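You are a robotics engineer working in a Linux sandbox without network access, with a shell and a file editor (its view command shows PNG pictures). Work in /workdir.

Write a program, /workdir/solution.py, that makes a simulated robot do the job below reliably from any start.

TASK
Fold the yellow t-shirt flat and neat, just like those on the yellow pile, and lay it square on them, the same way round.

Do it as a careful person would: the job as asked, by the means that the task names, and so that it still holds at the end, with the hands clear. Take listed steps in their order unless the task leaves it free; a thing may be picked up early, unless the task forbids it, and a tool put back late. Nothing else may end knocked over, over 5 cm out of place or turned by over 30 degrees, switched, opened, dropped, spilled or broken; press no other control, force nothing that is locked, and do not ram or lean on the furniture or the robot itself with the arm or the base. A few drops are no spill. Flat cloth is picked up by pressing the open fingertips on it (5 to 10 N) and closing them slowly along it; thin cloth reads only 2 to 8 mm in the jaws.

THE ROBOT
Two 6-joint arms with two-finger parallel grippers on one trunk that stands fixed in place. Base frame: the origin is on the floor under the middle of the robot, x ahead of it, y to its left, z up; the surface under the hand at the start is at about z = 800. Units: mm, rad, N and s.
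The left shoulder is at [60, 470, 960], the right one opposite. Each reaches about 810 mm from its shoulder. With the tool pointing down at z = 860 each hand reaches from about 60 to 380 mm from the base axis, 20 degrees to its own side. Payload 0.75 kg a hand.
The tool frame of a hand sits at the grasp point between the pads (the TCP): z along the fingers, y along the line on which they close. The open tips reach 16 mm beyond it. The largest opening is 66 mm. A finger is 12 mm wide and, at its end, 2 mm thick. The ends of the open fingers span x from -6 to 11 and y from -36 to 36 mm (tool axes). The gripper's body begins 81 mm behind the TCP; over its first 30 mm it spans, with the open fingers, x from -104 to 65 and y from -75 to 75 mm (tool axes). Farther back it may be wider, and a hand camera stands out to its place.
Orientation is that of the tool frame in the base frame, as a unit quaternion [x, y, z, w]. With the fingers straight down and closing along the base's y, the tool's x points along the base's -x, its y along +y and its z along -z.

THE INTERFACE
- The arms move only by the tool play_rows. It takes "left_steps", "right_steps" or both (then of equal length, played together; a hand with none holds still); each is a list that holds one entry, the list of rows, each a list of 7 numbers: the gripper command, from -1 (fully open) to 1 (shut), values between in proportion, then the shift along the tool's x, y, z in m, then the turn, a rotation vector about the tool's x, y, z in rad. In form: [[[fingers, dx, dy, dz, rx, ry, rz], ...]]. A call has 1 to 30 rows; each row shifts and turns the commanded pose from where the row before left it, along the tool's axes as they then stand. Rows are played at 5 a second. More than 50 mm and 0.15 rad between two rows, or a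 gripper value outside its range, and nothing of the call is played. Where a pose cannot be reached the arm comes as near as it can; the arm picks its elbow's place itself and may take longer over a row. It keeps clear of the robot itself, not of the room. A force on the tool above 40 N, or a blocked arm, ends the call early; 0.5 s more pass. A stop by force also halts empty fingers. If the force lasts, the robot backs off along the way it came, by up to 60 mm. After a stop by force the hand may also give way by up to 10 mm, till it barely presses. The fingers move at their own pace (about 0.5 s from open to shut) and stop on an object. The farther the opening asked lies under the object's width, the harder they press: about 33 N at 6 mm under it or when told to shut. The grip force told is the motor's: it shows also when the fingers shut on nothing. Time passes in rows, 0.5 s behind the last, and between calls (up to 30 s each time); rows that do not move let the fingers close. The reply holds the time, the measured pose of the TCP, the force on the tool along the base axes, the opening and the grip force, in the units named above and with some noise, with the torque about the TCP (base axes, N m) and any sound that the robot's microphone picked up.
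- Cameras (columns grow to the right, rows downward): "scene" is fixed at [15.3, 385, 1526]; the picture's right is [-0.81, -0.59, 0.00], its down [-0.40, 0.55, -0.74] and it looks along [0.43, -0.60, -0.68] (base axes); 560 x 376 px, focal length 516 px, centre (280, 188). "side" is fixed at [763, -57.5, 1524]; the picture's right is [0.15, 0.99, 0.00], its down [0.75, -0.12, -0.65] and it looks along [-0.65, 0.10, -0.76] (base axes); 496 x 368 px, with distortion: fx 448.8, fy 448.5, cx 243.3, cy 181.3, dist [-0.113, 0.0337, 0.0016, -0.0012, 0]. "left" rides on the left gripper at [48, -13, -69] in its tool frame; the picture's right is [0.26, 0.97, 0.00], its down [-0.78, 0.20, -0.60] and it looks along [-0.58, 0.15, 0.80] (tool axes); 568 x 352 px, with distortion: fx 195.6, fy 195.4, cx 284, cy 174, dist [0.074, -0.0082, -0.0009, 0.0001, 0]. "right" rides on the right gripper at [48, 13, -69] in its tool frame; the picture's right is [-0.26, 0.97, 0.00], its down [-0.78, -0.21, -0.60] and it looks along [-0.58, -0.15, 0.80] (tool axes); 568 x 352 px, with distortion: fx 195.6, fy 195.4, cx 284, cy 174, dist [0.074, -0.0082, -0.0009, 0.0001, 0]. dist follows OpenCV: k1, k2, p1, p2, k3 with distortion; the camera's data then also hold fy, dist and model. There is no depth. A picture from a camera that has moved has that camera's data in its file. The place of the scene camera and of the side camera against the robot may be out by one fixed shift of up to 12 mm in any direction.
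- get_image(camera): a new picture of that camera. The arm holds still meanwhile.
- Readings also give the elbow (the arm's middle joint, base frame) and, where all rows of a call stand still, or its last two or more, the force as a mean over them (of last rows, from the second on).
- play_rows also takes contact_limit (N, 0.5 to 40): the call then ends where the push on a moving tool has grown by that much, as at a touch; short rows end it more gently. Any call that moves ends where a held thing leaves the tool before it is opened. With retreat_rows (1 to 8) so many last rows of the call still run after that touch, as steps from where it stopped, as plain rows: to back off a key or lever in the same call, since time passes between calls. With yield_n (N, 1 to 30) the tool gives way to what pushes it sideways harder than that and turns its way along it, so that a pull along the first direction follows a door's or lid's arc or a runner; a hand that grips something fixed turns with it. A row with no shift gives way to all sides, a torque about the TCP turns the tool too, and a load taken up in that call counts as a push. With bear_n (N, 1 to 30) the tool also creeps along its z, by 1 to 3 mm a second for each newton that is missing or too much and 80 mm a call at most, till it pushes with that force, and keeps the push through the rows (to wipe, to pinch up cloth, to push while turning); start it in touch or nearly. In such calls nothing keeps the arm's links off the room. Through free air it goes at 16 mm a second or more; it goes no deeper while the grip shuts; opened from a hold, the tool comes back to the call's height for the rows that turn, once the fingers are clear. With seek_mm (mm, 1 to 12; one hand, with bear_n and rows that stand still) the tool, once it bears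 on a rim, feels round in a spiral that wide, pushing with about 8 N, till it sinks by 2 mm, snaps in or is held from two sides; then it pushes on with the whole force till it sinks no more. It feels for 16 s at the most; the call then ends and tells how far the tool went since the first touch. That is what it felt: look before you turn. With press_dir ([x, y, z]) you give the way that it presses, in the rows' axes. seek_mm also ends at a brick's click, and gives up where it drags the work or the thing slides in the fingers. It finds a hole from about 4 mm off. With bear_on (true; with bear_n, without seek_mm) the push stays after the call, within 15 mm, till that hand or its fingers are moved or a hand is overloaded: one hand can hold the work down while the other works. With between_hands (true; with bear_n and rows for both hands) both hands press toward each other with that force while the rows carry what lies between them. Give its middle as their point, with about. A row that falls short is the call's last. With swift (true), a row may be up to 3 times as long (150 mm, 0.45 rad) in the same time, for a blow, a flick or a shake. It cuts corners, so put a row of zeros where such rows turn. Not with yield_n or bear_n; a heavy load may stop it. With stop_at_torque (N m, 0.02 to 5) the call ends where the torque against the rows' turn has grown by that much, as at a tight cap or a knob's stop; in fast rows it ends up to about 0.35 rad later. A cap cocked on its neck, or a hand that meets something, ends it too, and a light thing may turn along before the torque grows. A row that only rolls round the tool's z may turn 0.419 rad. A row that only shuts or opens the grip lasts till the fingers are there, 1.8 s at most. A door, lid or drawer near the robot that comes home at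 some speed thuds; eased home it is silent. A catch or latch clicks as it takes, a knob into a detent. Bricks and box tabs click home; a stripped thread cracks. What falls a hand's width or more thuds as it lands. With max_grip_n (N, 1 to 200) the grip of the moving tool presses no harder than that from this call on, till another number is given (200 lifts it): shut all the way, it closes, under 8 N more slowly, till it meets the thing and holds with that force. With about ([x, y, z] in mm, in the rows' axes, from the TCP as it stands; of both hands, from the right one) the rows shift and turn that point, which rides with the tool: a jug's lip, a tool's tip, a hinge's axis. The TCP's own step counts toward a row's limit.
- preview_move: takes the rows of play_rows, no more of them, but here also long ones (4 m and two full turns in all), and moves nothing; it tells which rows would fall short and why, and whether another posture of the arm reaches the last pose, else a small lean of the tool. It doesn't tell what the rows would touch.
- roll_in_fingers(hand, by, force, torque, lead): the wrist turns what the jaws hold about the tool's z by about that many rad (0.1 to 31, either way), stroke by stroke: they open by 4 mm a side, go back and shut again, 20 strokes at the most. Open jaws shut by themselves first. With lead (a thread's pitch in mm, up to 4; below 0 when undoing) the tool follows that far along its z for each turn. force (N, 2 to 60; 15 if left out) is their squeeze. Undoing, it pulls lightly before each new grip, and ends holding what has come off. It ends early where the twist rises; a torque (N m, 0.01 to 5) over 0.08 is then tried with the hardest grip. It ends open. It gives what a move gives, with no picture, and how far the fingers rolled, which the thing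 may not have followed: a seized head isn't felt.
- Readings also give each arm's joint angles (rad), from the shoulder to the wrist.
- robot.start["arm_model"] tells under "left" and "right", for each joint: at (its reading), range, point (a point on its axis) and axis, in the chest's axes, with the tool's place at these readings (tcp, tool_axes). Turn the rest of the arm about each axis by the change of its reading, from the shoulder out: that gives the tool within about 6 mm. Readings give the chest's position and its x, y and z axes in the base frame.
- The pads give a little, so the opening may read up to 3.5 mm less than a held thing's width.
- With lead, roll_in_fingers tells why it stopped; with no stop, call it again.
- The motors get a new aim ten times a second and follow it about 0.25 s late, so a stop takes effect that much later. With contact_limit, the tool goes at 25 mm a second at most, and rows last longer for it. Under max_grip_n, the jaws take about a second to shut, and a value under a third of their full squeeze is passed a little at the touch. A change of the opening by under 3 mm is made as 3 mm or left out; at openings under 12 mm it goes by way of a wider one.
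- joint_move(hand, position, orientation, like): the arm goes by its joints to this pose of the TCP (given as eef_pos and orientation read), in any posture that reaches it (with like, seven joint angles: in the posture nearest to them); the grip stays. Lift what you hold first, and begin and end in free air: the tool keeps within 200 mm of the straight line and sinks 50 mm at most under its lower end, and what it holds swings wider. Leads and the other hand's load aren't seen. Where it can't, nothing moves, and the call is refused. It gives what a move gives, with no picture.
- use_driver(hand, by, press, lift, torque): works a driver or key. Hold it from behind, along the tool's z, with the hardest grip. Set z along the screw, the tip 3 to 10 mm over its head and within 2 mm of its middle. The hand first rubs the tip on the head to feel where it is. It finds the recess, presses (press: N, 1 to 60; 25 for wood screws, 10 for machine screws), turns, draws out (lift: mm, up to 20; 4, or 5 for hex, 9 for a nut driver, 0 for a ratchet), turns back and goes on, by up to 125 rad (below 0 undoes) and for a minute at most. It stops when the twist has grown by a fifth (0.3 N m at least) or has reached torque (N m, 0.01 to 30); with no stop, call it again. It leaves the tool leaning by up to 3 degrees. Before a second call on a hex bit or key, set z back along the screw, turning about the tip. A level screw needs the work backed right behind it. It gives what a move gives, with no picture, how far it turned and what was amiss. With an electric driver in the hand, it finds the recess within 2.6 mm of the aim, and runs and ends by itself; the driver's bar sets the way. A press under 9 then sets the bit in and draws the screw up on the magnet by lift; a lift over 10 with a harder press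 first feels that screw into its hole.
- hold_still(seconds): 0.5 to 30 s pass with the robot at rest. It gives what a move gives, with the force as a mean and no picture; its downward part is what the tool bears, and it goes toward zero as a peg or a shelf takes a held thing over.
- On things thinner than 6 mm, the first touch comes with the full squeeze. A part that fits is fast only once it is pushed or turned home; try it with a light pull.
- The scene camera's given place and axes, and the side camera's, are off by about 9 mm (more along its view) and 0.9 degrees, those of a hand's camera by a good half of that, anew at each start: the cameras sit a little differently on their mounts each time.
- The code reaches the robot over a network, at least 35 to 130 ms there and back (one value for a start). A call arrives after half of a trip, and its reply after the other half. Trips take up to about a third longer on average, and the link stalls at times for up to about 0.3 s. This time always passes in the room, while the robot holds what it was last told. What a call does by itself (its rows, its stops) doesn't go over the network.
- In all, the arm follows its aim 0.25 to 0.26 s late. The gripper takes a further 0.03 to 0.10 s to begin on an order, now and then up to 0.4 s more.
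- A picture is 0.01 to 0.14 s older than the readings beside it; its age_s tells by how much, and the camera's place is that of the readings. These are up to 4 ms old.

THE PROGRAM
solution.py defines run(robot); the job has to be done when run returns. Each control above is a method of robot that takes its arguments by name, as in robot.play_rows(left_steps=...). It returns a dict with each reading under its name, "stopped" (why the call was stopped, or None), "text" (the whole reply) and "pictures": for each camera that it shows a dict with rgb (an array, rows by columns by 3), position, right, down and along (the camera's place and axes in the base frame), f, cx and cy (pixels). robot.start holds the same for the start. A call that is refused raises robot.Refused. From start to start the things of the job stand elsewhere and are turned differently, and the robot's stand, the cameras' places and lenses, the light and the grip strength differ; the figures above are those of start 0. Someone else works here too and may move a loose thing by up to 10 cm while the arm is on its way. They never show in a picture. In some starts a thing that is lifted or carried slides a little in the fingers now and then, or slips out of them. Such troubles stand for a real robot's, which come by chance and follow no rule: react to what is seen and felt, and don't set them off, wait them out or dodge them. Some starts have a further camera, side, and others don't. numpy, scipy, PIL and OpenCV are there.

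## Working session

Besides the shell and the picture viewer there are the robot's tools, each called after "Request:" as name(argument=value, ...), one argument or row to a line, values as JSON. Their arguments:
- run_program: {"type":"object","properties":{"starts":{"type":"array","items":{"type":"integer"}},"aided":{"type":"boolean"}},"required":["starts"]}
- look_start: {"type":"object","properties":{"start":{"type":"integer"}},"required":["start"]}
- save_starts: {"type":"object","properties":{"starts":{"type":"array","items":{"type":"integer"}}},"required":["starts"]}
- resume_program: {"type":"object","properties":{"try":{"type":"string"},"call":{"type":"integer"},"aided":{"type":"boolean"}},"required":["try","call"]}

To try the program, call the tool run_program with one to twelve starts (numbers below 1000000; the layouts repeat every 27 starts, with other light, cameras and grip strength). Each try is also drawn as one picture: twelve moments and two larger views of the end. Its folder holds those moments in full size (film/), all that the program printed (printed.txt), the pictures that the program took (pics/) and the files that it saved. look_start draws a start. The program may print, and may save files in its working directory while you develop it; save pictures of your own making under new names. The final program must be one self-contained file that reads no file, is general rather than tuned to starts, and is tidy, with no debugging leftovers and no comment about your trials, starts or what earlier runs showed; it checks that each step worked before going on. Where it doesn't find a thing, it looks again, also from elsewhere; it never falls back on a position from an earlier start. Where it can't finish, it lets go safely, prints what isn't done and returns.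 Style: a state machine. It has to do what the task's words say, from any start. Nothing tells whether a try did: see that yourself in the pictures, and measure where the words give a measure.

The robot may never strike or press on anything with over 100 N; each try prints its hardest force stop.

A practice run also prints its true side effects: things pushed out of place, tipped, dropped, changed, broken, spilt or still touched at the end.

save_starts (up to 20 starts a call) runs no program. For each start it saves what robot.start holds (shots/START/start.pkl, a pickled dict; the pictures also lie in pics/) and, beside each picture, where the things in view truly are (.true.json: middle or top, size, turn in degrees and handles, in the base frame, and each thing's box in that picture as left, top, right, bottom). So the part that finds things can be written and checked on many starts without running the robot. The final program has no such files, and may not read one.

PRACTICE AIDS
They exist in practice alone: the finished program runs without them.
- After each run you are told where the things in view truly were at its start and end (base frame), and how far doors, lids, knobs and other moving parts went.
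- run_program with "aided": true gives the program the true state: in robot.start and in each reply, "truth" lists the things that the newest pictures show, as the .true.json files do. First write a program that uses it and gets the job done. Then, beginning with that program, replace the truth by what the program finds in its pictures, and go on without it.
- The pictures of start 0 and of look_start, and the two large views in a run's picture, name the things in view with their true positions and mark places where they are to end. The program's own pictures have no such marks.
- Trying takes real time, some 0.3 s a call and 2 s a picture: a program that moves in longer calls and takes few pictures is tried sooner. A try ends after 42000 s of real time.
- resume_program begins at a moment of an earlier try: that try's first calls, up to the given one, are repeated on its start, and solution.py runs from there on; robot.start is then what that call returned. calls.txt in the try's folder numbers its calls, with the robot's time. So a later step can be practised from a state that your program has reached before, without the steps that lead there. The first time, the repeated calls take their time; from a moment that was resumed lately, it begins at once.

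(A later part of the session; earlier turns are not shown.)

```bash
cd /workdir; ls; wc -l src/*.py dev/*.py
```

```text
__pycache__
dev
pics
runs
shots
solution.py
src
start0
tools
view
  126 src/a_geom.py
  139 src/b_view.py
  236 src/c_sight.py
  291 src/d_arms.py
  353 src/e_job.py
   19 dev/cam.py
   23 dev/d3.py
   16 dev/e1.py
   13 dev/e2.py
   27 dev/e3.py
   44 dev/e4.py
   72 dev/hooks.py
   18 dev/kin.py
  107 dev/lib0.py
   10 dev/r1.py
   27 dev/r2.py
   30 dev/r3.py
   19 dev/r4.py
   17 dev/r5.py
 1587 total
```

```bash
cd /workdir; cat src/a_geom.py src/d_arms.py
```

```text
"""Fold the yellow t-shirt and lay it on the yellow pile.

Lengths are in mm, angles in degrees unless a name says otherwise; all places are in the base frame.
"""
from typing import NamedTuple

import cv2
import numpy as np
from scipy.spatial import cKDTree
from scipy.spatial.transform import Rotation

TABLE = 800.0
HANDS = ('left', 'right')
SIDE = {'left': 1.0, 'right': -1.0}
SHOULDER = {'left': np.array([60.0, 470.0, 960.0]), 'right': np.array([60.0, -470.0, 960.0])}
UPPER_ARM, FOREARM, HAND, CRANK = 305.9, 300.0, 200.0, 0.196
JOINT_LOW = np.array([-3.0, -1.81, 0.35, -3.0, -1.8, -3.0])
JOINT_HIGH = np.array([3.0, 1.2, 3.05, 3.0, 2.17, 3.0])
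UP = np.array([0.0, 0.0, 1.0])
AHEAD, LEFT = np.array([1.0, 0.0]), np.array([0.0, 1.0])


# ---------------------------------------------------------------- geometry

def unit(v):
    return np.asarray(v, float) / max(np.linalg.norm(v), 1e-9)


def heading(v):
    return float(np.degrees(np.arctan2(v[1], v[0])))


def direction(angle):
    return np.array([np.cos(np.radians(angle)), np.sin(np.radians(angle))])


def left_of(v):
    return np.array([-v[1], v[0]])


def wrap(angle, period=360.0):
    return (angle + period / 2) % period - period / 2


def turn(vector):
    return Rotation.from_rotvec(np.radians(vector)).as_matrix()


def tool_axes(yaw, lean=0.0, toward=0.0):
    """Fingers down and closing along y, turned by yaw, then leaning their tips toward a heading."""
    x, y = direction(toward)
    return turn([y * lean, -x * lean, 0.0]) @ turn(UP * yaw) @ np.diag([-1.0, 1.0, -1.0])


def joint_angles(hand, place, axes):
    """Waist, shoulder, elbow, roll, pitch and turn (rad) for a tool pose; None if it is too far."""
    wrist = place - HAND * axes[:, 2] - SHOULDER[hand]
    waist, out = np.arctan2(wrist[1], wrist[0]), np.hypot(wrist[0], wrist[1])
    cosine = (wrist @ wrist - UPPER_ARM ** 2 - FOREARM ** 2) / (2 * UPPER_ARM * FOREARM)
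    if abs(cosine) > 1:
        return None
    elbow = np.arccos(cosine)
    shoulder = np.arctan2(out, wrist[2]) - np.arctan2(FOREARM * np.sin(elbow), UPPER_ARM + FOREARM * cosine)
    m = Rotation.from_euler('ZY', [waist, shoulder + elbow]).as_matrix().T @ axes
    roll, pitch, spin = np.arctan2(m[1, 2], m[0, 2]), np.arccos(np.clip(m[2, 2], -1, 1)), np.arctan2(m[2, 1], -m[2, 0])
    if abs(roll) > np.pi / 2 + 0.6:
        roll, pitch, spin = roll - np.sign(roll) * np.pi, -pitch, spin - np.sign(spin) * np.pi
    return np.array([waist, shoulder - CRANK, elbow + CRANK, roll, pitch, spin])


def joint_margin(hand, place, axes):
    q = joint_angles(hand, place, axes)
    return -1.0 if q is None else float(np.minimum(q - JOINT_LOW, JOINT_HIGH - q).min())


def joint_lines(hand, place, axes):
    """The direction of each joint's axis and a point on it."""
    q = joint_angles(hand, place, axes)
    if q is None:
        return np.zeros((6, 3)), np.zeros((6, 3))
    out = np.array([np.cos(q[0]), np.sin(q[0]), 0.0])
    across, base = np.cross(UP, out), SHOULDER[hand]
    elbow = base + UPPER_ARM * (out * np.sin(q[1] + CRANK) + UP * np.cos(q[1] + CRANK))
    fore = out * np.sin(q[1] + q[2]) + UP * np.cos(q[1] + q[2])
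    wrist = elbow + FOREARM * fore
    pitch = Rotation.from_rotvec(fore * q[3]).apply(across)
    return np.array([UP, across, across, fore, pitch, axes[:, 2]]), np.array([base, base, elbow, wrist, wrist, wrist])


def displaced(lines, offsets, place):
    """Where joint offsets (degrees) carry a point of the hand, and how they turn the hand."""
    rotation = np.eye(3)
    for step, point in zip(turn(lines[0] * offsets[:, None])[::-1], lines[1][::-1]):
        place, rotation = point + step @ (place - point), step @ rotation
    return place, rotation


class Grid:
    """A raster on a level plane: rows run from far to near, columns from left to right."""

    def __init__(self, near, far, right, left, step):
        self.origin, self.step = np.array([far, left], float), step
        self.shape = (int((far - near) / step), int((left - right) / step))
        self.places = self.place(np.stack(np.indices(self.shape)[::-1], -1))

    def place(self, pixel):
        return self.origin - np.asarray(pixel, float)[..., ::-1] * self.step

    def pixel(self, place):
        return ((self.origin - np.asarray(place, float)[..., :2]) / self.step)[..., ::-1]

    def read(self, image, place):
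        u, v = np.moveaxis(np.rint(self.pixel(place)).astype(int), -1, 0)
        return image[np.clip(v, 0, self.shape[0] - 1), np.clip(u, 0, self.shape[1] - 1)]

    def fill(self, polygon):
        image = np.zeros(self.shape, np.uint8)
        return cv2.fillPoly(image, [np.rint(self.pixel(polygon) * 8).astype(np.int32)], 1, shift=3) > 0


def disc(radius):
    return cv2.getStructuringElement(cv2.MORPH_ELLIPSE, (2 * int(radius) + 1,) * 2)


def morph(mask, operation, radius):
    return cv2.morphologyEx(mask.astype(np.uint8), operation, disc(radius)) > 0


# ---------------------------------------------------------------- moving

OPEN, SHUT = 66.0, 0.0
FINGERTIP = 16.0
FAST, STEADY, SLOW = 480.0, 240.0, 130.0


class Trouble(Exception):
    """A step did not work."""


class Pose(NamedTuple):
    """Where the fingertips truly are, how the tool is turned and leans, and the opening."""
    x: float
    y: float
    z: float
    yaw: float = 0.0
    lean_x: float = 0.0
    lean_y: float = 0.0
    grip: float = OPEN

    @classmethod
    def of(cls, tcp, axes, grip):
        lean = unit(axes[:2, 2]) * np.degrees(np.arccos(np.clip(-axes[2, 2], -1, 1)))
        upright = turn([-lean[1], lean[0], 0.0]) @ axes
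        return cls(*(tcp + FINGERTIP * axes[:, 2]), heading(-upright[:, 0]), *lean, grip)

    @property
    def place(self):
        return np.array([self.x, self.y])

    @property
    def lean(self):
        return np.array([self.lean_x, self.lean_y])

    @property
    def frame(self):
        axes = tool_axes(self.yaw, np.linalg.norm(self.lean), heading(self.lean))
        return np.array(self[:3]) - FINGERTIP * axes[:, 2], axes

    def at(self, place, z, **changes):
        return self._replace(x=place[0], y=place[1], z=z, **changes)

    def moved(self, shift=(0.0, 0.0), rise=0.0, **changes):
        return self.at(self.place + shift, self.z + rise, **changes)

    def leaning(self, lean):
        return self._replace(lean_x=lean[0], lean_y=lean[1])


def outward(hand, place):
    return unit(np.asarray(place)[:2] - SHOULDER[hand][:2])


def reaches(hand, pose):
    return joint_margin(hand, *pose.frame) > 0.08


def within_reach(hand, pose):
    """The pose, leaning away from the shoulder as far as it has to."""
    for extra in np.arange(0.0, 112.0, 2.0):
        trial = pose.leaning(pose.lean + outward(hand, pose.place) * extra)
        if reaches(hand, trial):
            return trial
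    raise Trouble(f'the {hand} hand cannot reach {np.round(pose[:3])}')


def between(start, end, share):
    return {hand: start[hand] if start[hand] == end[hand] else
            within_reach(hand, Pose(*(np.array(start[hand]) * (1 - share) + np.array(end[hand]) * share))) for hand in HANDS}


def placed(hand, x, y, z, yaw=0.0, lean=0.0, grip=OPEN):
    return Pose(x, y, z, yaw, *(outward(hand, (x, y)) * lean), grip)


def mirrored(x, y, z, yaw=0.0, lean=0.0, grip=OPEN):
    """Poses for both hands; y and yaw are the left one's."""
    return {hand: placed(hand, x, SIDE[hand] * y, z, SIDE[hand] * yaw, lean, grip) for hand in HANDS}


class Arms:
    """Queues straight moves between poses and plays them as rows."""

    def __init__(self, robot):
        self.robot, self.reading = robot, dict(robot.start)
        self.calibration = Calibration()
        self.queue = []
        self.sense = {hand: np.zeros(6) for hand in HANDS}
        self.start_from_reading({hand: self.opening(hand) for hand in HANDS})

    def measured(self, hand):
        return (np.array(self.reading[hand + '_eef_pos'], float),
                Rotation.from_quat(self.reading[hand + '_orientation']).as_matrix())

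    def actual(self, hand):
        return Pose.of(*self.calibration.true_pose(hand, *self.measured(hand)), self.opening(hand))

    def opening(self, hand):
        return float(self.reading[hand + '_opening'])

    def force(self, hand):
        return np.array(self.reading[hand + '_wrist_force'], float)

    def start_from_reading(self, grips):
        self.aim = {hand: self.measured(hand) for hand in HANDS}
        self.joints = dict.fromkeys(HANDS)
        self.goal = {}
        for hand in HANDS:
            pose = self.actual(hand)
            waist = heading(outward(hand, pose.place))
            self.goal[hand] = pose._replace(yaw=waist + wrap(pose.yaw - waist), grip=grips[hand])

    def to(self, poses, speed=STEADY, rows=1):
        start = self.goal
        end = {hand: within_reach(hand, poses[hand]) if hand in poses else start[hand] for hand in HANDS}
        for hand in poses:
            change = np.subtract(end[hand], start[hand])
            length = max(np.linalg.norm(change[:3]), 5.8 * np.linalg.norm(change[3:6]))
            rows = max(rows, int(np.ceil(5 * length / speed - 1e-6)))
        self.queue += [between(start, end, share) for share in np.arange(1, rows + 1) / rows]
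        self.goal = end
        return self

    def shift(self, hands, shift=(0.0, 0.0), rise=0.0, speed=STEADY, rows=1, **changes):
        return self.to({hand: self.goal[hand].moved(shift, rise, **changes) for hand in hands}, speed, rows)

    def wait(self, rows=1):
        return self.to({}, rows=rows)

    def play(self, pressing=False):
        """Plays the queue; after a stop without a push on the hands it goes on at half the speed."""
        queue, self.queue = self.queue, []
        stops = 0
        while queue:
            rows, queue = queue[:28], queue[28:]
            stop = self.play_rows(rows, pressing)
            if not stop:
                continue
            stops += 1
            self.aim = {hand: self.measured(hand) for hand in HANDS}
            if stops > 2 or max(np.linalg.norm(self.force(hand)) for hand in HANDS) > 26 or 'force' in stop:
                self.start_from_reading({hand: SHUT if self.opening(hand) < 20 else self.opening(hand) for hand in HANDS})
                raise Trouble(stop)
            here = {hand: np.array(self.actual(hand)) for hand in HANDS}
            gaps = [sum(np.linalg.norm((row[hand] - here[hand])[[0, 1, 2, 6]]) for hand in HANDS) for row in rows]
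            rest = rows[int(np.argmin(gaps)):]
            queue = [rest[0]] + [row for pair in zip(rest, rest[1:]) for row in (between(*pair, 0.5), pair[1])] + queue

    def command(self, hand, pose, pressing):
        """What to tell the motors: each joint leads by its friction, and the shoulder by its sag too."""
        frame = self.calibration.motor_pose(hand, *pose.frame)
        joints = joint_angles(hand, *frame)
        if pressing:
            self.sense[hand][1:3] = np.minimum(self.sense[hand][1:3] + 1, 1)
        elif joints is not None and self.joints[hand] is not None:
            self.sense[hand] = np.clip(self.sense[hand] + np.degrees(joints - self.joints[hand]) / 0.3, -1, 1)
        self.joints[hand] = joints
        lines = joint_lines(hand, *frame)
        load = np.linalg.norm((lines[1][3] - lines[1][0])[:2]) / (UPPER_ARM + FOREARM)
        lead = self.sense[hand] * (0.1, 1.35 * load, 0.35, 0.0, 0.2, 0.0) - (0.0, 2.0 * load - 0.7, 0.0, 0.0, 0.3, 0.0)
        place, rotation = displaced(lines, lead, frame[0])
        return place, rotation @ frame[1]

    def play_rows(self, queue, pressing):
        steps, aim = {hand: [] for hand in HANDS}, dict(self.aim)
        for row in queue:
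            for hand in HANDS:
                place, axes = aim[hand]
                new_place, new_axes = self.command(hand, row[hand], pressing)
                shift = axes.T @ (new_place - place) / 1000
                rotation = Rotation.from_matrix(axes.T @ new_axes).as_rotvec()
                shift *= min(1.0, 0.148 / (np.linalg.norm(shift) + 1e-9))
                rotation *= min(1.0, 0.44 / (np.linalg.norm(rotation) + 1e-9))
                steps[hand].append([float(np.clip(1 - 2 * row[hand].grip / OPEN, -1, 1)), *shift.tolist(), *rotation.tolist()])
                aim[hand] = place + axes @ shift * 1000, axes @ Rotation.from_rotvec(rotation).as_matrix()
        rows = np.array(steps['left'] + steps['right'])
        swift = np.linalg.norm(rows[:, 1:4], axis=1).max() > 0.0497 or np.linalg.norm(rows[:, 4:], axis=1).max() > 0.149
        try:
            reply = self.robot.play_rows(left_steps=[steps['left']], right_steps=[steps['right']], swift=bool(swift))
        except self.robot.Refused as refusal:
            self.goal = {hand: Pose.of(*self.calibration.true_pose(hand, *self.aim[hand]), queue[0][hand].grip)
                         for hand in HANDS}
            raise Trouble(f'a move was refused: {refusal}')
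        self.reading.update(reply)
        self.aim = aim
        behind = max(np.linalg.norm(self.measured(hand)[0] - aim[hand][0]) for hand in HANDS)
        return reply['stopped'] or ('a move fell short' if behind > 55 else None)

    def view(self, hand):
        reply = self.robot.get_image(camera=hand)
        self.reading.update(reply)
        return self.calibration.correct(View(hand, reply['pictures'][hand], *self.measured(hand)))

    def views(self, poses):
        self.to(poses, FAST).wait().play()
        return [self.view(hand) for hand in poses]


# ---------------------------------------------------------------- handling cloth

PRESS = 8.0
HELD = 1.5


class Grasp(NamedTuple):
    """Where one fingertip comes down on the cloth, and in which direction and how far off the other one does.

    With a tilt the outer fingertip is the lower one, so that it scoops up all the layers of a thick rim.
    """
    spot: np.ndarray
    way: np.ndarray
    yaw_near: float = 0.0
    span: float = 50.0
    askew: tuple = (-40, 40)
    tilt: float = 0.0
    sweep: float = 0.2
    floor: float = TABLE


def pinch_poses(hand, grasp):
    """The open and the shut pose on the floor that are most upright and square to the rim."""
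    options = sorted((lean + 1.2 * abs(askew), lean, askew) for lean in range(0, 44, 3)
                     for askew in range(grasp.askew[0], grasp.askew[1] + 1, 10))
    for _, lean, askew in options:
        way = direction(heading(grasp.way) + askew)
        across = left_of(way) * (1.0 if left_of(way) @ outward(hand, grasp.spot) > 0 else -1.0)
        yaw = grasp.yaw_near + wrap(heading(way) - 90 - grasp.yaw_near, 180)
        for yaw in (yaw, yaw - 180 * np.sign(yaw)):
            pose = Pose(*grasp.spot, grasp.floor, yaw, *(across * lean - way * grasp.tilt), grasp.span)
            edge, jaw, _ = pose.frame[1].T
            corner = edge * (2.5 - 8.5 * np.clip(edge[2] / 0.15, -1, 1))
            half = jaw * np.sign(jaw[:2] @ way) * grasp.span / 2
            wide = pose.moved(half[:2] - corner[:2], -corner[2] - half[2])
            shut = wide.moved(-way * grasp.span * grasp.sweep, half[2], grip=SHUT)
            if all(reaches(hand, pose) for pose in (wide.moved(rise=-PRESS), wide.moved(rise=25.0))):
                return wide, shut
    raise Trouble(f'the {hand} hand cannot reach the cloth')


def pinch(arms, grasps, hover=45.0):
    """Presses the open fingertips down across the rims and closes them slowly, sweeping inward.

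    A hand that stays empty tries again a little deeper. Returns the spots that the hands hold.
    """
    spots = {}
    for attempt in range(3):
        plans = {hand: pinch_poses(hand, grasp) for hand, grasp in grasps.items()}
        if attempt:
            arms.shift(grasps, rise=40.0, grip=30.0)
        else:
            arms.to({hand: wide.moved(rise=hover + 40) for hand, (wide, _) in plans.items()}, FAST)
        arms.to({hand: wide.moved(rise=hover) for hand, (wide, _) in plans.items()}).play()
        wide, shut = ({hand: plan[i].moved(-outward(hand, plan[i].place) * 0.4 * PRESS, -PRESS) for hand, plan in plans.items()}
                      for i in (0, 1))
        arms.to(wide, SLOW).wait().to(shut, rows=5).wait().play(pressing=True)
        spots.update({hand: grasp.spot for hand, grasp in grasps.items()})
        grasps = {hand: grasp._replace(spot=grasp.spot - grasp.way * 7, span=min(grasp.span + 10, OPEN))
                  for hand, grasp in grasps.items() if arms.opening(hand) < HELD}
        if not grasps:
            return spots
    raise Trouble('the fingers catch no cloth')


def check_hold(arms, hands):
    for hand in hands:
        if arms.opening(hand) < HELD:
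            raise Trouble(f'the {hand} hand holds no cloth')


def let_go(arms, away, opening=45.0):
    """Opens the hands and draws them up and off the cloth, each in its direction."""
    arms.shift(away, rise=1.0, grip=opening).wait()
    arms.to({hand: arms.goal[hand].moved(way * 25, 35) for hand, way in away.items()}, SLOW + 60)
    arms.shift(away, rise=60.0, speed=FAST, grip=OPEN)
    return arms


def release_flap(arms, way, opening=30.0):
    """Opens a little and draws the hands up and along the flap, so that its end falls flat."""
    arms.shift(HANDS, way * 0.4 * opening, grip=opening).wait()
    arms.shift(HANDS, way * 18, 28.0, SLOW)
    arms.shift(HANDS, rise=60.0, speed=FAST)
    return arms


def folded_over(pose, way):
    """The yaw that a hand needs once the rim that it holds is folded over along a direction."""
    return pose.yaw - 2 * wrap(pose.yaw + 90 - heading(way), 180)
```

```bash
cd /workdir; cat src/e_job.py
```

```text
# ---------------------------------------------------------------- the job

FOLDED_WIDTH, FOLDED_LENGTH = 215.0, 244.0
PILE_TOP = TABLE + 50
CORNER_HOLD, CUFF_HOLD = np.array([20.0, -26.0]), CUFF_TOP - (7.0, 29.0)

# Laying a shirt that hangs by one side. Drawing it: how far the hands are short of lying flat, and how high.
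DRAW = ((330, 520), (545, 495), (535, 370), (380, 270), (200, 190), (70, 145))
INSET = 24.0
# Folding that side in: where the hands are from the fold, and how high; first the hem's hand, then the cuff's.
TUCK = (((-2, 78), (38, 138)), ((3, 46), (5, 122)), ((-13, 37), (-60, 90)), ((-29, 26), (-113, 30)))


class Job:
    def __init__(self, robot):
        self.arms = Arms(robot)
        self.edge = 300.0
        self.shirt = None

    # ------------------------------------------------------------ looking

    def survey(self, thorough=False):
        """Looks at the work area, from a second place too where the shirt's outline is hidden."""
        stands = [mirrored(self.edge - 10, 135, 1165, 0, 3), mirrored(self.edge + 110, 200, 1115, -90, 5)]
        views = []
        for stand in stands:
            views += self.arms.views(stand)
            patches = self.shirt_patches(views)
            if patches and patches[0].hidden < 0.01 and not thorough:
                break
        if not patches:
            raise Trouble('the shirt is not in view')
        self.shirt = patches[0]
        return self.shirt

    def circle(self, hand, place, z, count=3):
        """Views of a place from up to three sides."""
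        side = SIDE[hand]
        stands = ((-110.0, 0.0, 0.0), (10.0, 75.0, -90.0), (10.0, -35.0, 80.0))[:count]
        return [self.arms.views({hand: placed(hand, min(place[0] + dx, 560.0), place[1] + side * dy, z, side * yaw)})[0]
                for dx, dy, yaw in stands]

    def shirt_patches(self, views):
        grid = Grid(self.edge - 30, self.edge + 540, -520, 460, 2.0)
        return [patch for patch in Sight(views, grid).patches() if patch.centre[1] > -400]

    def find_edge(self, views):
        """The x of the bench's near edge: coming from the middle, the first place where the wood ends."""
        grid = Grid(150, 640, -260, 260, 2.0)
        wood = []
        for view in views:
            light, seen = view.flatten(view.rgb.sum(-1), grid)
            yellow, _, weight = Sight.classify(view, grid, TABLE)
            usable = seen & (yellow < 0.3)
            middle = usable & (weight > 0) & (grid.places[..., 0] > 420)
            if middle.sum() > 500:
                wood.append(np.where(usable, light / np.median(light[middle]), np.nan))
        level = np.ma.median(np.ma.masked_invalid(np.hstack(wood)), axis=1).filled(0)
        drop = np.maximum(level[:-4] - level[4:], 0) / (level[:-4] + 0.1) * (level[:-4] > 0.7)
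        row = int(np.argmax(drop > 0.6 * drop.max()))
        row += int(np.argmax(drop[row:row + 6])) + 2
        return float(grid.places[row, 0, 0])

    # ------------------------------------------------------------ states

    def calibrate(self):
        stands = [(310, 135, 1165, 0, 10), (420, 200, 1090, -90, 0), (420, 200, 1190, -165, 30),
                  (460, 160, 1000, -30, 0), (400, 240, 1060, 50, 0), (380, 560, 1090, 0, 0)]
        views = [view for stand in stands for view in self.arms.views(mirrored(*stand))]
        self.agreed = self.arms.calibration.solve(views)
        self.edge = self.find_edge(views[:8])
        self.shirt = self.shirt_patches(views)[0]
        return 'hang_out'

    def hang_out(self):
        """Lifts the shirt by the flap that sticks out most and trails its lowest tip out on the bench."""
        arms, hand = self.arms, 'right'
        arms.to({'left': placed('left', self.edge + 60, 330, 1100)}, FAST)
        self.shirt = self.shirt_patches(self.circle(hand, self.shirt.centre, 1070.0))[0]
        end, way, _ = self.shirt.flaps()[0]
        pinch(arms, {hand: Grasp(end - way * 40, way, span=60.0)}, hover=60.0)
        yaw = arms.goal[hand].yaw + wrap(-90 - heading(way)) + self.twist
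        x = self.edge + 150
        arms.shift([hand], rise=150.0, speed=FAST)
        arms.to({hand: placed(hand, x, -60, 1180, yaw, 30, SHUT)}, FAST)
        arms.to({hand: placed(hand, x, 30, 1375, yaw, 80, SHUT)}, FAST).wait(2).play()
        check_hold(arms, [hand])
        for y, z, lean in ((-60, 1320, 65), (-200, 1200, 40), (-330, 1075, 15)):
            arms.to({hand: placed(hand, x, y, z, yaw, lean, SHUT)}, STEADY + 80)
        return 'take_tail'

    def take_tail(self):
        """Pinches the trailing tip with the left hand."""
        arms = self.arms
        tail = self.shirt_patches(self.circle('left', (self.edge + 150, 40), 1060.0, 2))[0]
        tip = tail.tip(LEFT)
        way = unit(tip - tail.around(tip, 70).mean(0))
        pinch(arms, {'left': Grasp(tip - way * 32, way)})
        check_hold(arms, HANDS)
        return 'spread'

    def spread(self):
        """Draws the shirt taut between the hands and lays it away from the robot."""
        arms = self.arms

        def hold(ahead, height, half):
            return mirrored(self.edge + ahead, half, TABLE + height, 0, 10, SHUT)

        arms.shift(['left'], rise=60.0)
        arms.to(hold(130, 310, 205), FAST)
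        for half in np.arange(246.0, 290.0, 14.0):
            arms.to(hold(90, 390, half), FAST).wait(2).play()
            check_hold(arms, HANDS)
            pull = (arms.force('right')[1] - arms.force('left')[1]) / 2
            if pull > 6.5:
                half -= pull - 4.0
                break
        for ahead, height in ((-25, 365), (100, 255), (255, 160), (365, 32)):
            arms.to(hold(ahead, height, half), STEADY + 60)
        let_go(arms, {hand: LEFT * SIDE[hand] for hand in HANDS}).play()
        return 'assess'

    def assess(self):
        shirt = self.survey()
        sides = [side for side in find_sides(shirt, SIDE_LINE, ARMPIT[0]) if side.misfit < 8]
        if sides:
            self.side = min(sides, key=lambda side: side.place(CUFF_TOP)[0])
            return 'fold_near' if self.lays and self.face_down() else 'lay_flat'
        side = find_sides(shirt, HEM_LINE, 180.0)[0]
        if side.misfit < 9:
            self.side = side if side.out[1] < 0 else side.opposite()
            return 'lay_flat'
        raise Trouble('no side lies free')

    def pinch_side(self):
        """Takes a side by its hem corner and its cuff; returns these spots, and the side's turn from lying across."""
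        shirt, side = self.shirt, self.side
        corner = shirt.tip(unit(side.out - side.along), side.origin, 70)
        cuff = shirt.tip(unit(side.out + 0.22 * side.along), side.place(CUFF_TOP - (30, 0)), 100)
        way = unit(cuff - shirt.around(cuff, 50).mean(0))
        spots = {'left': corner + side.place(CORNER_HOLD) - side.origin, 'right': cuff - way * 30}
        skew = wrap(heading(side.along) + 90)
        toward_hem = int(np.sign(left_of(side.out) @ -side.along))
        spots = pinch(self.arms, {'left': Grasp(spots['left'], side.out, skew - 90, askew=tuple(sorted((-20 * toward_hem, 90 * toward_hem)))),
                                  'right': Grasp(spots['right'], way, skew + (90 if skew < 45 else -90))})
        return spots, skew

    def lay_flat(self):
        """Hangs the shirt by one side, draws it over the bench's edge and folds that side in."""
        arms = self.arms
        _, skew = self.pinch_side()
        yaws = {hand: arms.goal[hand].yaw - skew for hand in HANDS}
        seam = np.array([self.edge + 25 + CUFF_TOP[1] + BODY_WIDTH, 235.0])
        flat = {'left': seam + CORNER_HOLD[::-1] * (1, -1), 'right': seam + CUFF_HOLD[::-1] * (1, -1) - LEFT * self.extra}
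        ahead = left_of(unit(flat['right'] - flat['left']))
        fold = seam[0] - (BODY_WIDTH - FOLDED_WIDTH) / 2

        def hold(places, heights, lean):
            return {hand: Pose(*place, TABLE + height, yaws[hand], lean, 0.0, SHUT) for hand, place, height in zip(HANDS, places, heights)}

        def drawn(short, height):
            return hold([flat['left'] - ahead * (short + self.lag * (height < 200)), flat['right'] - ahead * short], (height, height), 20)

        arms.shift(HANDS, rise=70.0)
        arms.to(drawn(290, 290), FAST)
        arms.to(drawn(*DRAW[0]), FAST).wait(2).play()
        check_hold(arms, HANDS)
        for row in DRAW[1:]:
            arms.to(drawn(*row), STEADY + 60)
        for row in TUCK:
            arms.to(hold([(fold + x, flat[hand][1]) for hand, (x, _) in zip(HANDS, row)], [h for _, h in row], 30), STEADY, 2)
        arms.wait().play()
        check_hold(arms, HANDS)
        release_flap(arms, -AHEAD).play()
        self.lays += 1
        return 'assess'

    def far_edge(self):
        """A point on the far fold, and the fold's direction toward the collar."""
        local = self.side.local(self.shirt.outline)
        along = np.arange(40.0, 420.0, 10.0)
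        depth = np.array([local[np.abs(local[:, 0] - u) < 5, 1].min(initial=0.0) for u in along])
        slope, level = np.polyfit(along, depth, 1)
        return self.side.place((0.0, level)), unit(self.side.along + slope * self.side.out)

    def fold_near(self):
        """Draws the shirt nearer and square to the bench, and folds the near side in."""
        arms = self.arms
        corner, along = self.far_edge()
        spots, _ = self.pinch_side()
        skew = wrap(heading(along) + 90)
        far = max(self.edge + 235, 540.0)
        below = {hand: (corner - spot) @ left_of(along) for hand, spot in spots.items()}
        hem = (spots['left'] - corner) @ along - 20
        drawn = {hand: Pose(far - below[hand], self.hem_y - (spots[hand] - corner) @ along + hem, TABLE + 25 + 20 * (hand == 'right'),
                            arms.goal[hand].yaw - skew, grip=SHUT) for hand in HANDS}
        arms.shift(HANDS, rise=32.0)
        arms.to(drawn, STEADY - 60).wait().play()
        check_hold(arms, HANDS)
        flap = {hand: below[hand] - FOLDED_WIDTH - 4 for hand in HANDS}
        line = {hand: arms.actual(hand).x + flap[hand] for hand in HANDS}
        for share, height, lean in ((-0.5, 0.6, 0), (0.1, 0.75, -10), (0.65, 0.48, -25), (1.0, 0.0, -30)):
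            arms.to({hand: drawn[hand]._replace(x=line[hand] + share * flap[hand], z=TABLE + 27 + height * flap[hand], lean_x=lean,
                                                yaw=folded_over(drawn[hand], AHEAD) if share > 0 else drawn[hand].yaw)
                     for hand in HANDS}, STEADY, 2)
        arms.wait().play()
        check_hold(arms, HANDS)
        release_flap(arms, AHEAD).play()
        return 'check_strip'

    def check_strip(self):
        self.box = self.survey(thorough=True).box(-LEFT)
        return 'fold_half'

    def corner_line(self, way, across, inset):
        """A point 40 mm short of an end of the strip or pack, and so far inside one of its sides."""
        return self.shirt.end(across, self.box.centre + way * (self.box.length / 2 - 40)) - across * inset

    def fold_half(self):
        """Lifts the hem by its corners, which draws the strip to the left, and lays it on the shoulders."""
        arms, strip = self.arms, self.box
        way, far = -strip.along, left_of(strip.along)
        spots = pinch(arms, {hand: Grasp(self.shirt.end(way, self.corner_line(way, far * SIDE[hand], INSET)) - way * 19, way, span=45.0,
                                         askew=(0, 0) if hand == 'left' else (20, 40), tilt=10.0 * (hand == 'left'), sweep=0.33)
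                             for hand in HANDS})
        middle = (spots['left'] + spots['right']) / 2
        span = np.linalg.norm(spots['left'] - spots['right']) + 3
        xs = {'left': middle[0] + span / 2, 'right': middle[0] - span / 2}
        skew = wrap(heading(spots['left'] - spots['right']))
        held = {hand: arms.goal[hand]._replace(yaw=arms.goal[hand].yaw - skew) for hand in HANDS}
        top = SHOULDER['right'][1] + np.sqrt(765.0 ** 2 - (xs['right'] - SHOULDER['right'][0]) ** 2)

        def hold(y, height, share):
            return {hand: pose.at((xs[hand], y), TABLE + height, yaw=pose.yaw + share * (folded_over(pose, LEFT) - pose.yaw))
                    for hand, pose in held.items()}

        arms.shift(HANDS, rise=40.0)
        arms.to(hold((middle[1] + top) / 2, 155, 0.3)).to(hold(top, 285, 0.5)).wait().play()
        check_hold(arms, HANDS)
        for back, height, share in ((25, 228, 0.5), (100, 175, 0.6), (160, 125, 0.8)):
            arms.to(hold(top - back, height, share), STEADY - 40)
        arms.wait().play()
        check_hold(arms, HANDS)
        expected = top - 290
        grid = Grid(xs['right'] - 40, xs['left'] + 40, expected - 100, top - 190, 2.0)
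        seen = Sight([arms.view(hand) for hand in HANDS], grid).patches(1500.0)
        collar = seen[0].outline[:, 1].min() if seen else expected
        LOG('   collar', collar, 'expected', expected)
        arms.to(hold(collar + 70, 85, 0.9), SLOW + 40).to(hold(collar + 31, 54, 1.0), SLOW).wait().play()
        check_hold(arms, HANDS)
        release_flap(arms, -LEFT).play()
        return 'check_pack'

    def check_pack(self):
        self.box = self.survey(thorough=True).box(-LEFT)
        return 'fetch_pile'

    def find_pile(self, near, top=PILE_TOP - 6):
        """Finds the board and the outline of what lies on it, looking from farther up where it has to."""
        for height in (1150.0, 1240.0):
            views = self.circle('right', near, height)
            grid = Grid(self.edge - 70, 820, near[1] - 330, near[1] + 330, 2.0)
            self.board, match = find_board(views, grid)
            LOG('   board', self.board.centre, heading(self.board.along), match, DEV.get('board', {}).get('centre'), DEV.get('board', {}).get('yaw'))
            if match > 0.35:
                patches = Sight(views, grid, top).patches()
                if patches:
                    return min(patches, key=lambda patch: np.linalg.norm(patch.centre - self.board.centre))
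        raise Trouble('the pile is not in view')

    def slide_board(self, centre, angle):
        """Pushes the board by its edges, with the open fingertips, until it lies at a place."""
        arms, hand = self.arms, 'right'
        for _ in range(5):
            board = self.board
            miss, twist = centre - board.centre, wrap(angle - heading(board.along))
            if np.linalg.norm(miss) < 18 and abs(twist) < 12:
                return
            normal, depth = max(((way * sign, size / 2) for way, size in ((board.along, board.length), (left_of(board.along), board.width))
                                 for sign in (1, -1)), key=lambda edge: edge[0] @ miss)
            twist = np.clip(twist, -np.linalg.norm(miss) / 16, np.linalg.norm(miss) / 16)
            slant = np.clip(wrap(heading(miss) - heading(normal) - twist / 2), -20, 20)
            way = direction(heading(normal) + twist / 2 + slant)
            travel = miss @ way
            aside = -depth * np.tan(np.radians(slant)) - 12000 * np.radians(twist) / travel

            def behind(share, gap, height):
                facing = direction(heading(normal) + share * twist)
                place = board.centre + way * share * travel - facing * (depth + 8 + gap) + left_of(facing) * aside
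                return {hand: Pose(*place, TABLE + height, wrap(heading(normal), 180) + share * twist)}

            arms.to(behind(0, 16, 130), FAST).to(behind(0, 16, 30)).to(behind(0, 16, 3), SLOW).to(behind(0, -4, 3), SLOW / 2)
            arms.to(behind(1, -6, 3), SLOW).to(behind(1, 20, 8), SLOW).to(behind(1, 20, 130), FAST).play()
            self.pile = self.find_pile(board.centre + way * travel).box(self.board.along)
        raise Trouble('the board with the pile does not go to its place')

    def fetch_pile(self):
        """Slides the board with the pile to where both hands reach it."""
        self.arms.to({'left': placed('left', self.edge + 20, 440, 1100)}, FAST)
        self.pile = self.find_pile(np.array([500.0, -560.0])).box(self.board.along)
        self.home = self.board
        self.slide_board(np.array([max(self.edge + 110, 400.0), self.shirt.outline[:, 1].min() - 30 - self.board.width / 2]), 0.0)
        return 'stack'

    def stack(self):
        """Lifts the folded shirt by the corners of its open end and lays it on the pile, face up."""
        arms, pack, pile = self.arms, self.box, self.pile
        sides = {hand: -left_of(pack.along) * SIDE[hand] for hand in HANDS}
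        spots = pinch(arms, {hand: Grasp(self.corner_line(pack.along, side, 23.0), unit(pack.along + side), -45 * SIDE[hand],
                                         askew=(0, 0), tilt=self.tilt, sweep=0.5) for hand, side in sides.items()})
        LOG('   spots', spots)
        line = spots['right'] - spots['left']
        middle, span = (spots['left'] + spots['right']) / 2, np.linalg.norm(line) + 6
        hang = (middle - pack.point(-pack.length / 2)) @ pack.along + 3
        held = dict(arms.goal)
        twist = wrap(heading(-left_of(pile.along)) - heading(line))
        aside = (middle - pack.centre) @ left_of(pack.along)

        def hold(place, z, turned, share):
            spin = turn(UP * twist * turned)[:2, :2]
            return {hand: pose.at(place + spin @ sides[hand] * span / 2, z,
                                  yaw=pose.yaw + share * (folded_over(pose, pack.along) - pose.yaw) + twist * turned)
                    .leaning(spin @ (-sides[hand] * (40 if hand == 'left' else 15) + pack.along * 13 * (2 * share - 1)))
                    for hand, pose in held.items()}

        def over(ahead, height, share):
            return hold(pile.point(ahead - pack.length / 2, -aside), PILE_TOP + height, 1.0, share)

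        arms.shift(HANDS, rise=45.0)
        arms.to(hold(middle - pack.along * 50, TABLE + 190, 0.15, 0.3)).to(hold(middle - pack.along * 50, PILE_TOP + hang + 50, 0.3, 0.5))
        arms.to(over(-20, hang + 35, 0.5), STEADY - 60).wait(2).play()
        check_hold(arms, HANDS)
        for ahead, height, share in ((0.05, 0.92, 0.5), (0.28, 0.77, 0.6), (0.6, 0.5, 0.75), (0.84, 0.3, 0.9)):
            arms.to(over(ahead * hang, height * hang, share), SLOW + 30)
        arms.to(over(hang - 3, 38, 1.0), SLOW).wait().play()
        check_hold(arms, HANDS)
        away = {hand: unit(left_of(pile.along) * SIDE[hand] + pile.along * (0.4 if hand == 'left' else 1.0)) for hand in HANDS}
        arms.shift(HANDS, grip=28.0).wait()
        arms.to({hand: arms.goal[hand].moved(way * 40, 12.0) for hand, way in away.items()}, SLOW)
        arms.to({hand: arms.goal[hand].moved(way * 20, 70.0) for hand, way in away.items()}).play()
        return 'inspect'

    def inspect(self):
        self.arms.to({'left': placed('left', self.edge + 20, 440, 1100)}, FAST)
        self.shirt = self.find_pile(self.board.centre, PILE_TOP + 15)
        self.box = self.shirt.box(self.board.along)
        return 'put_back'

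    def put_back(self):
        self.slide_board(self.home.centre, heading(self.home.along))
        return 'done'
```

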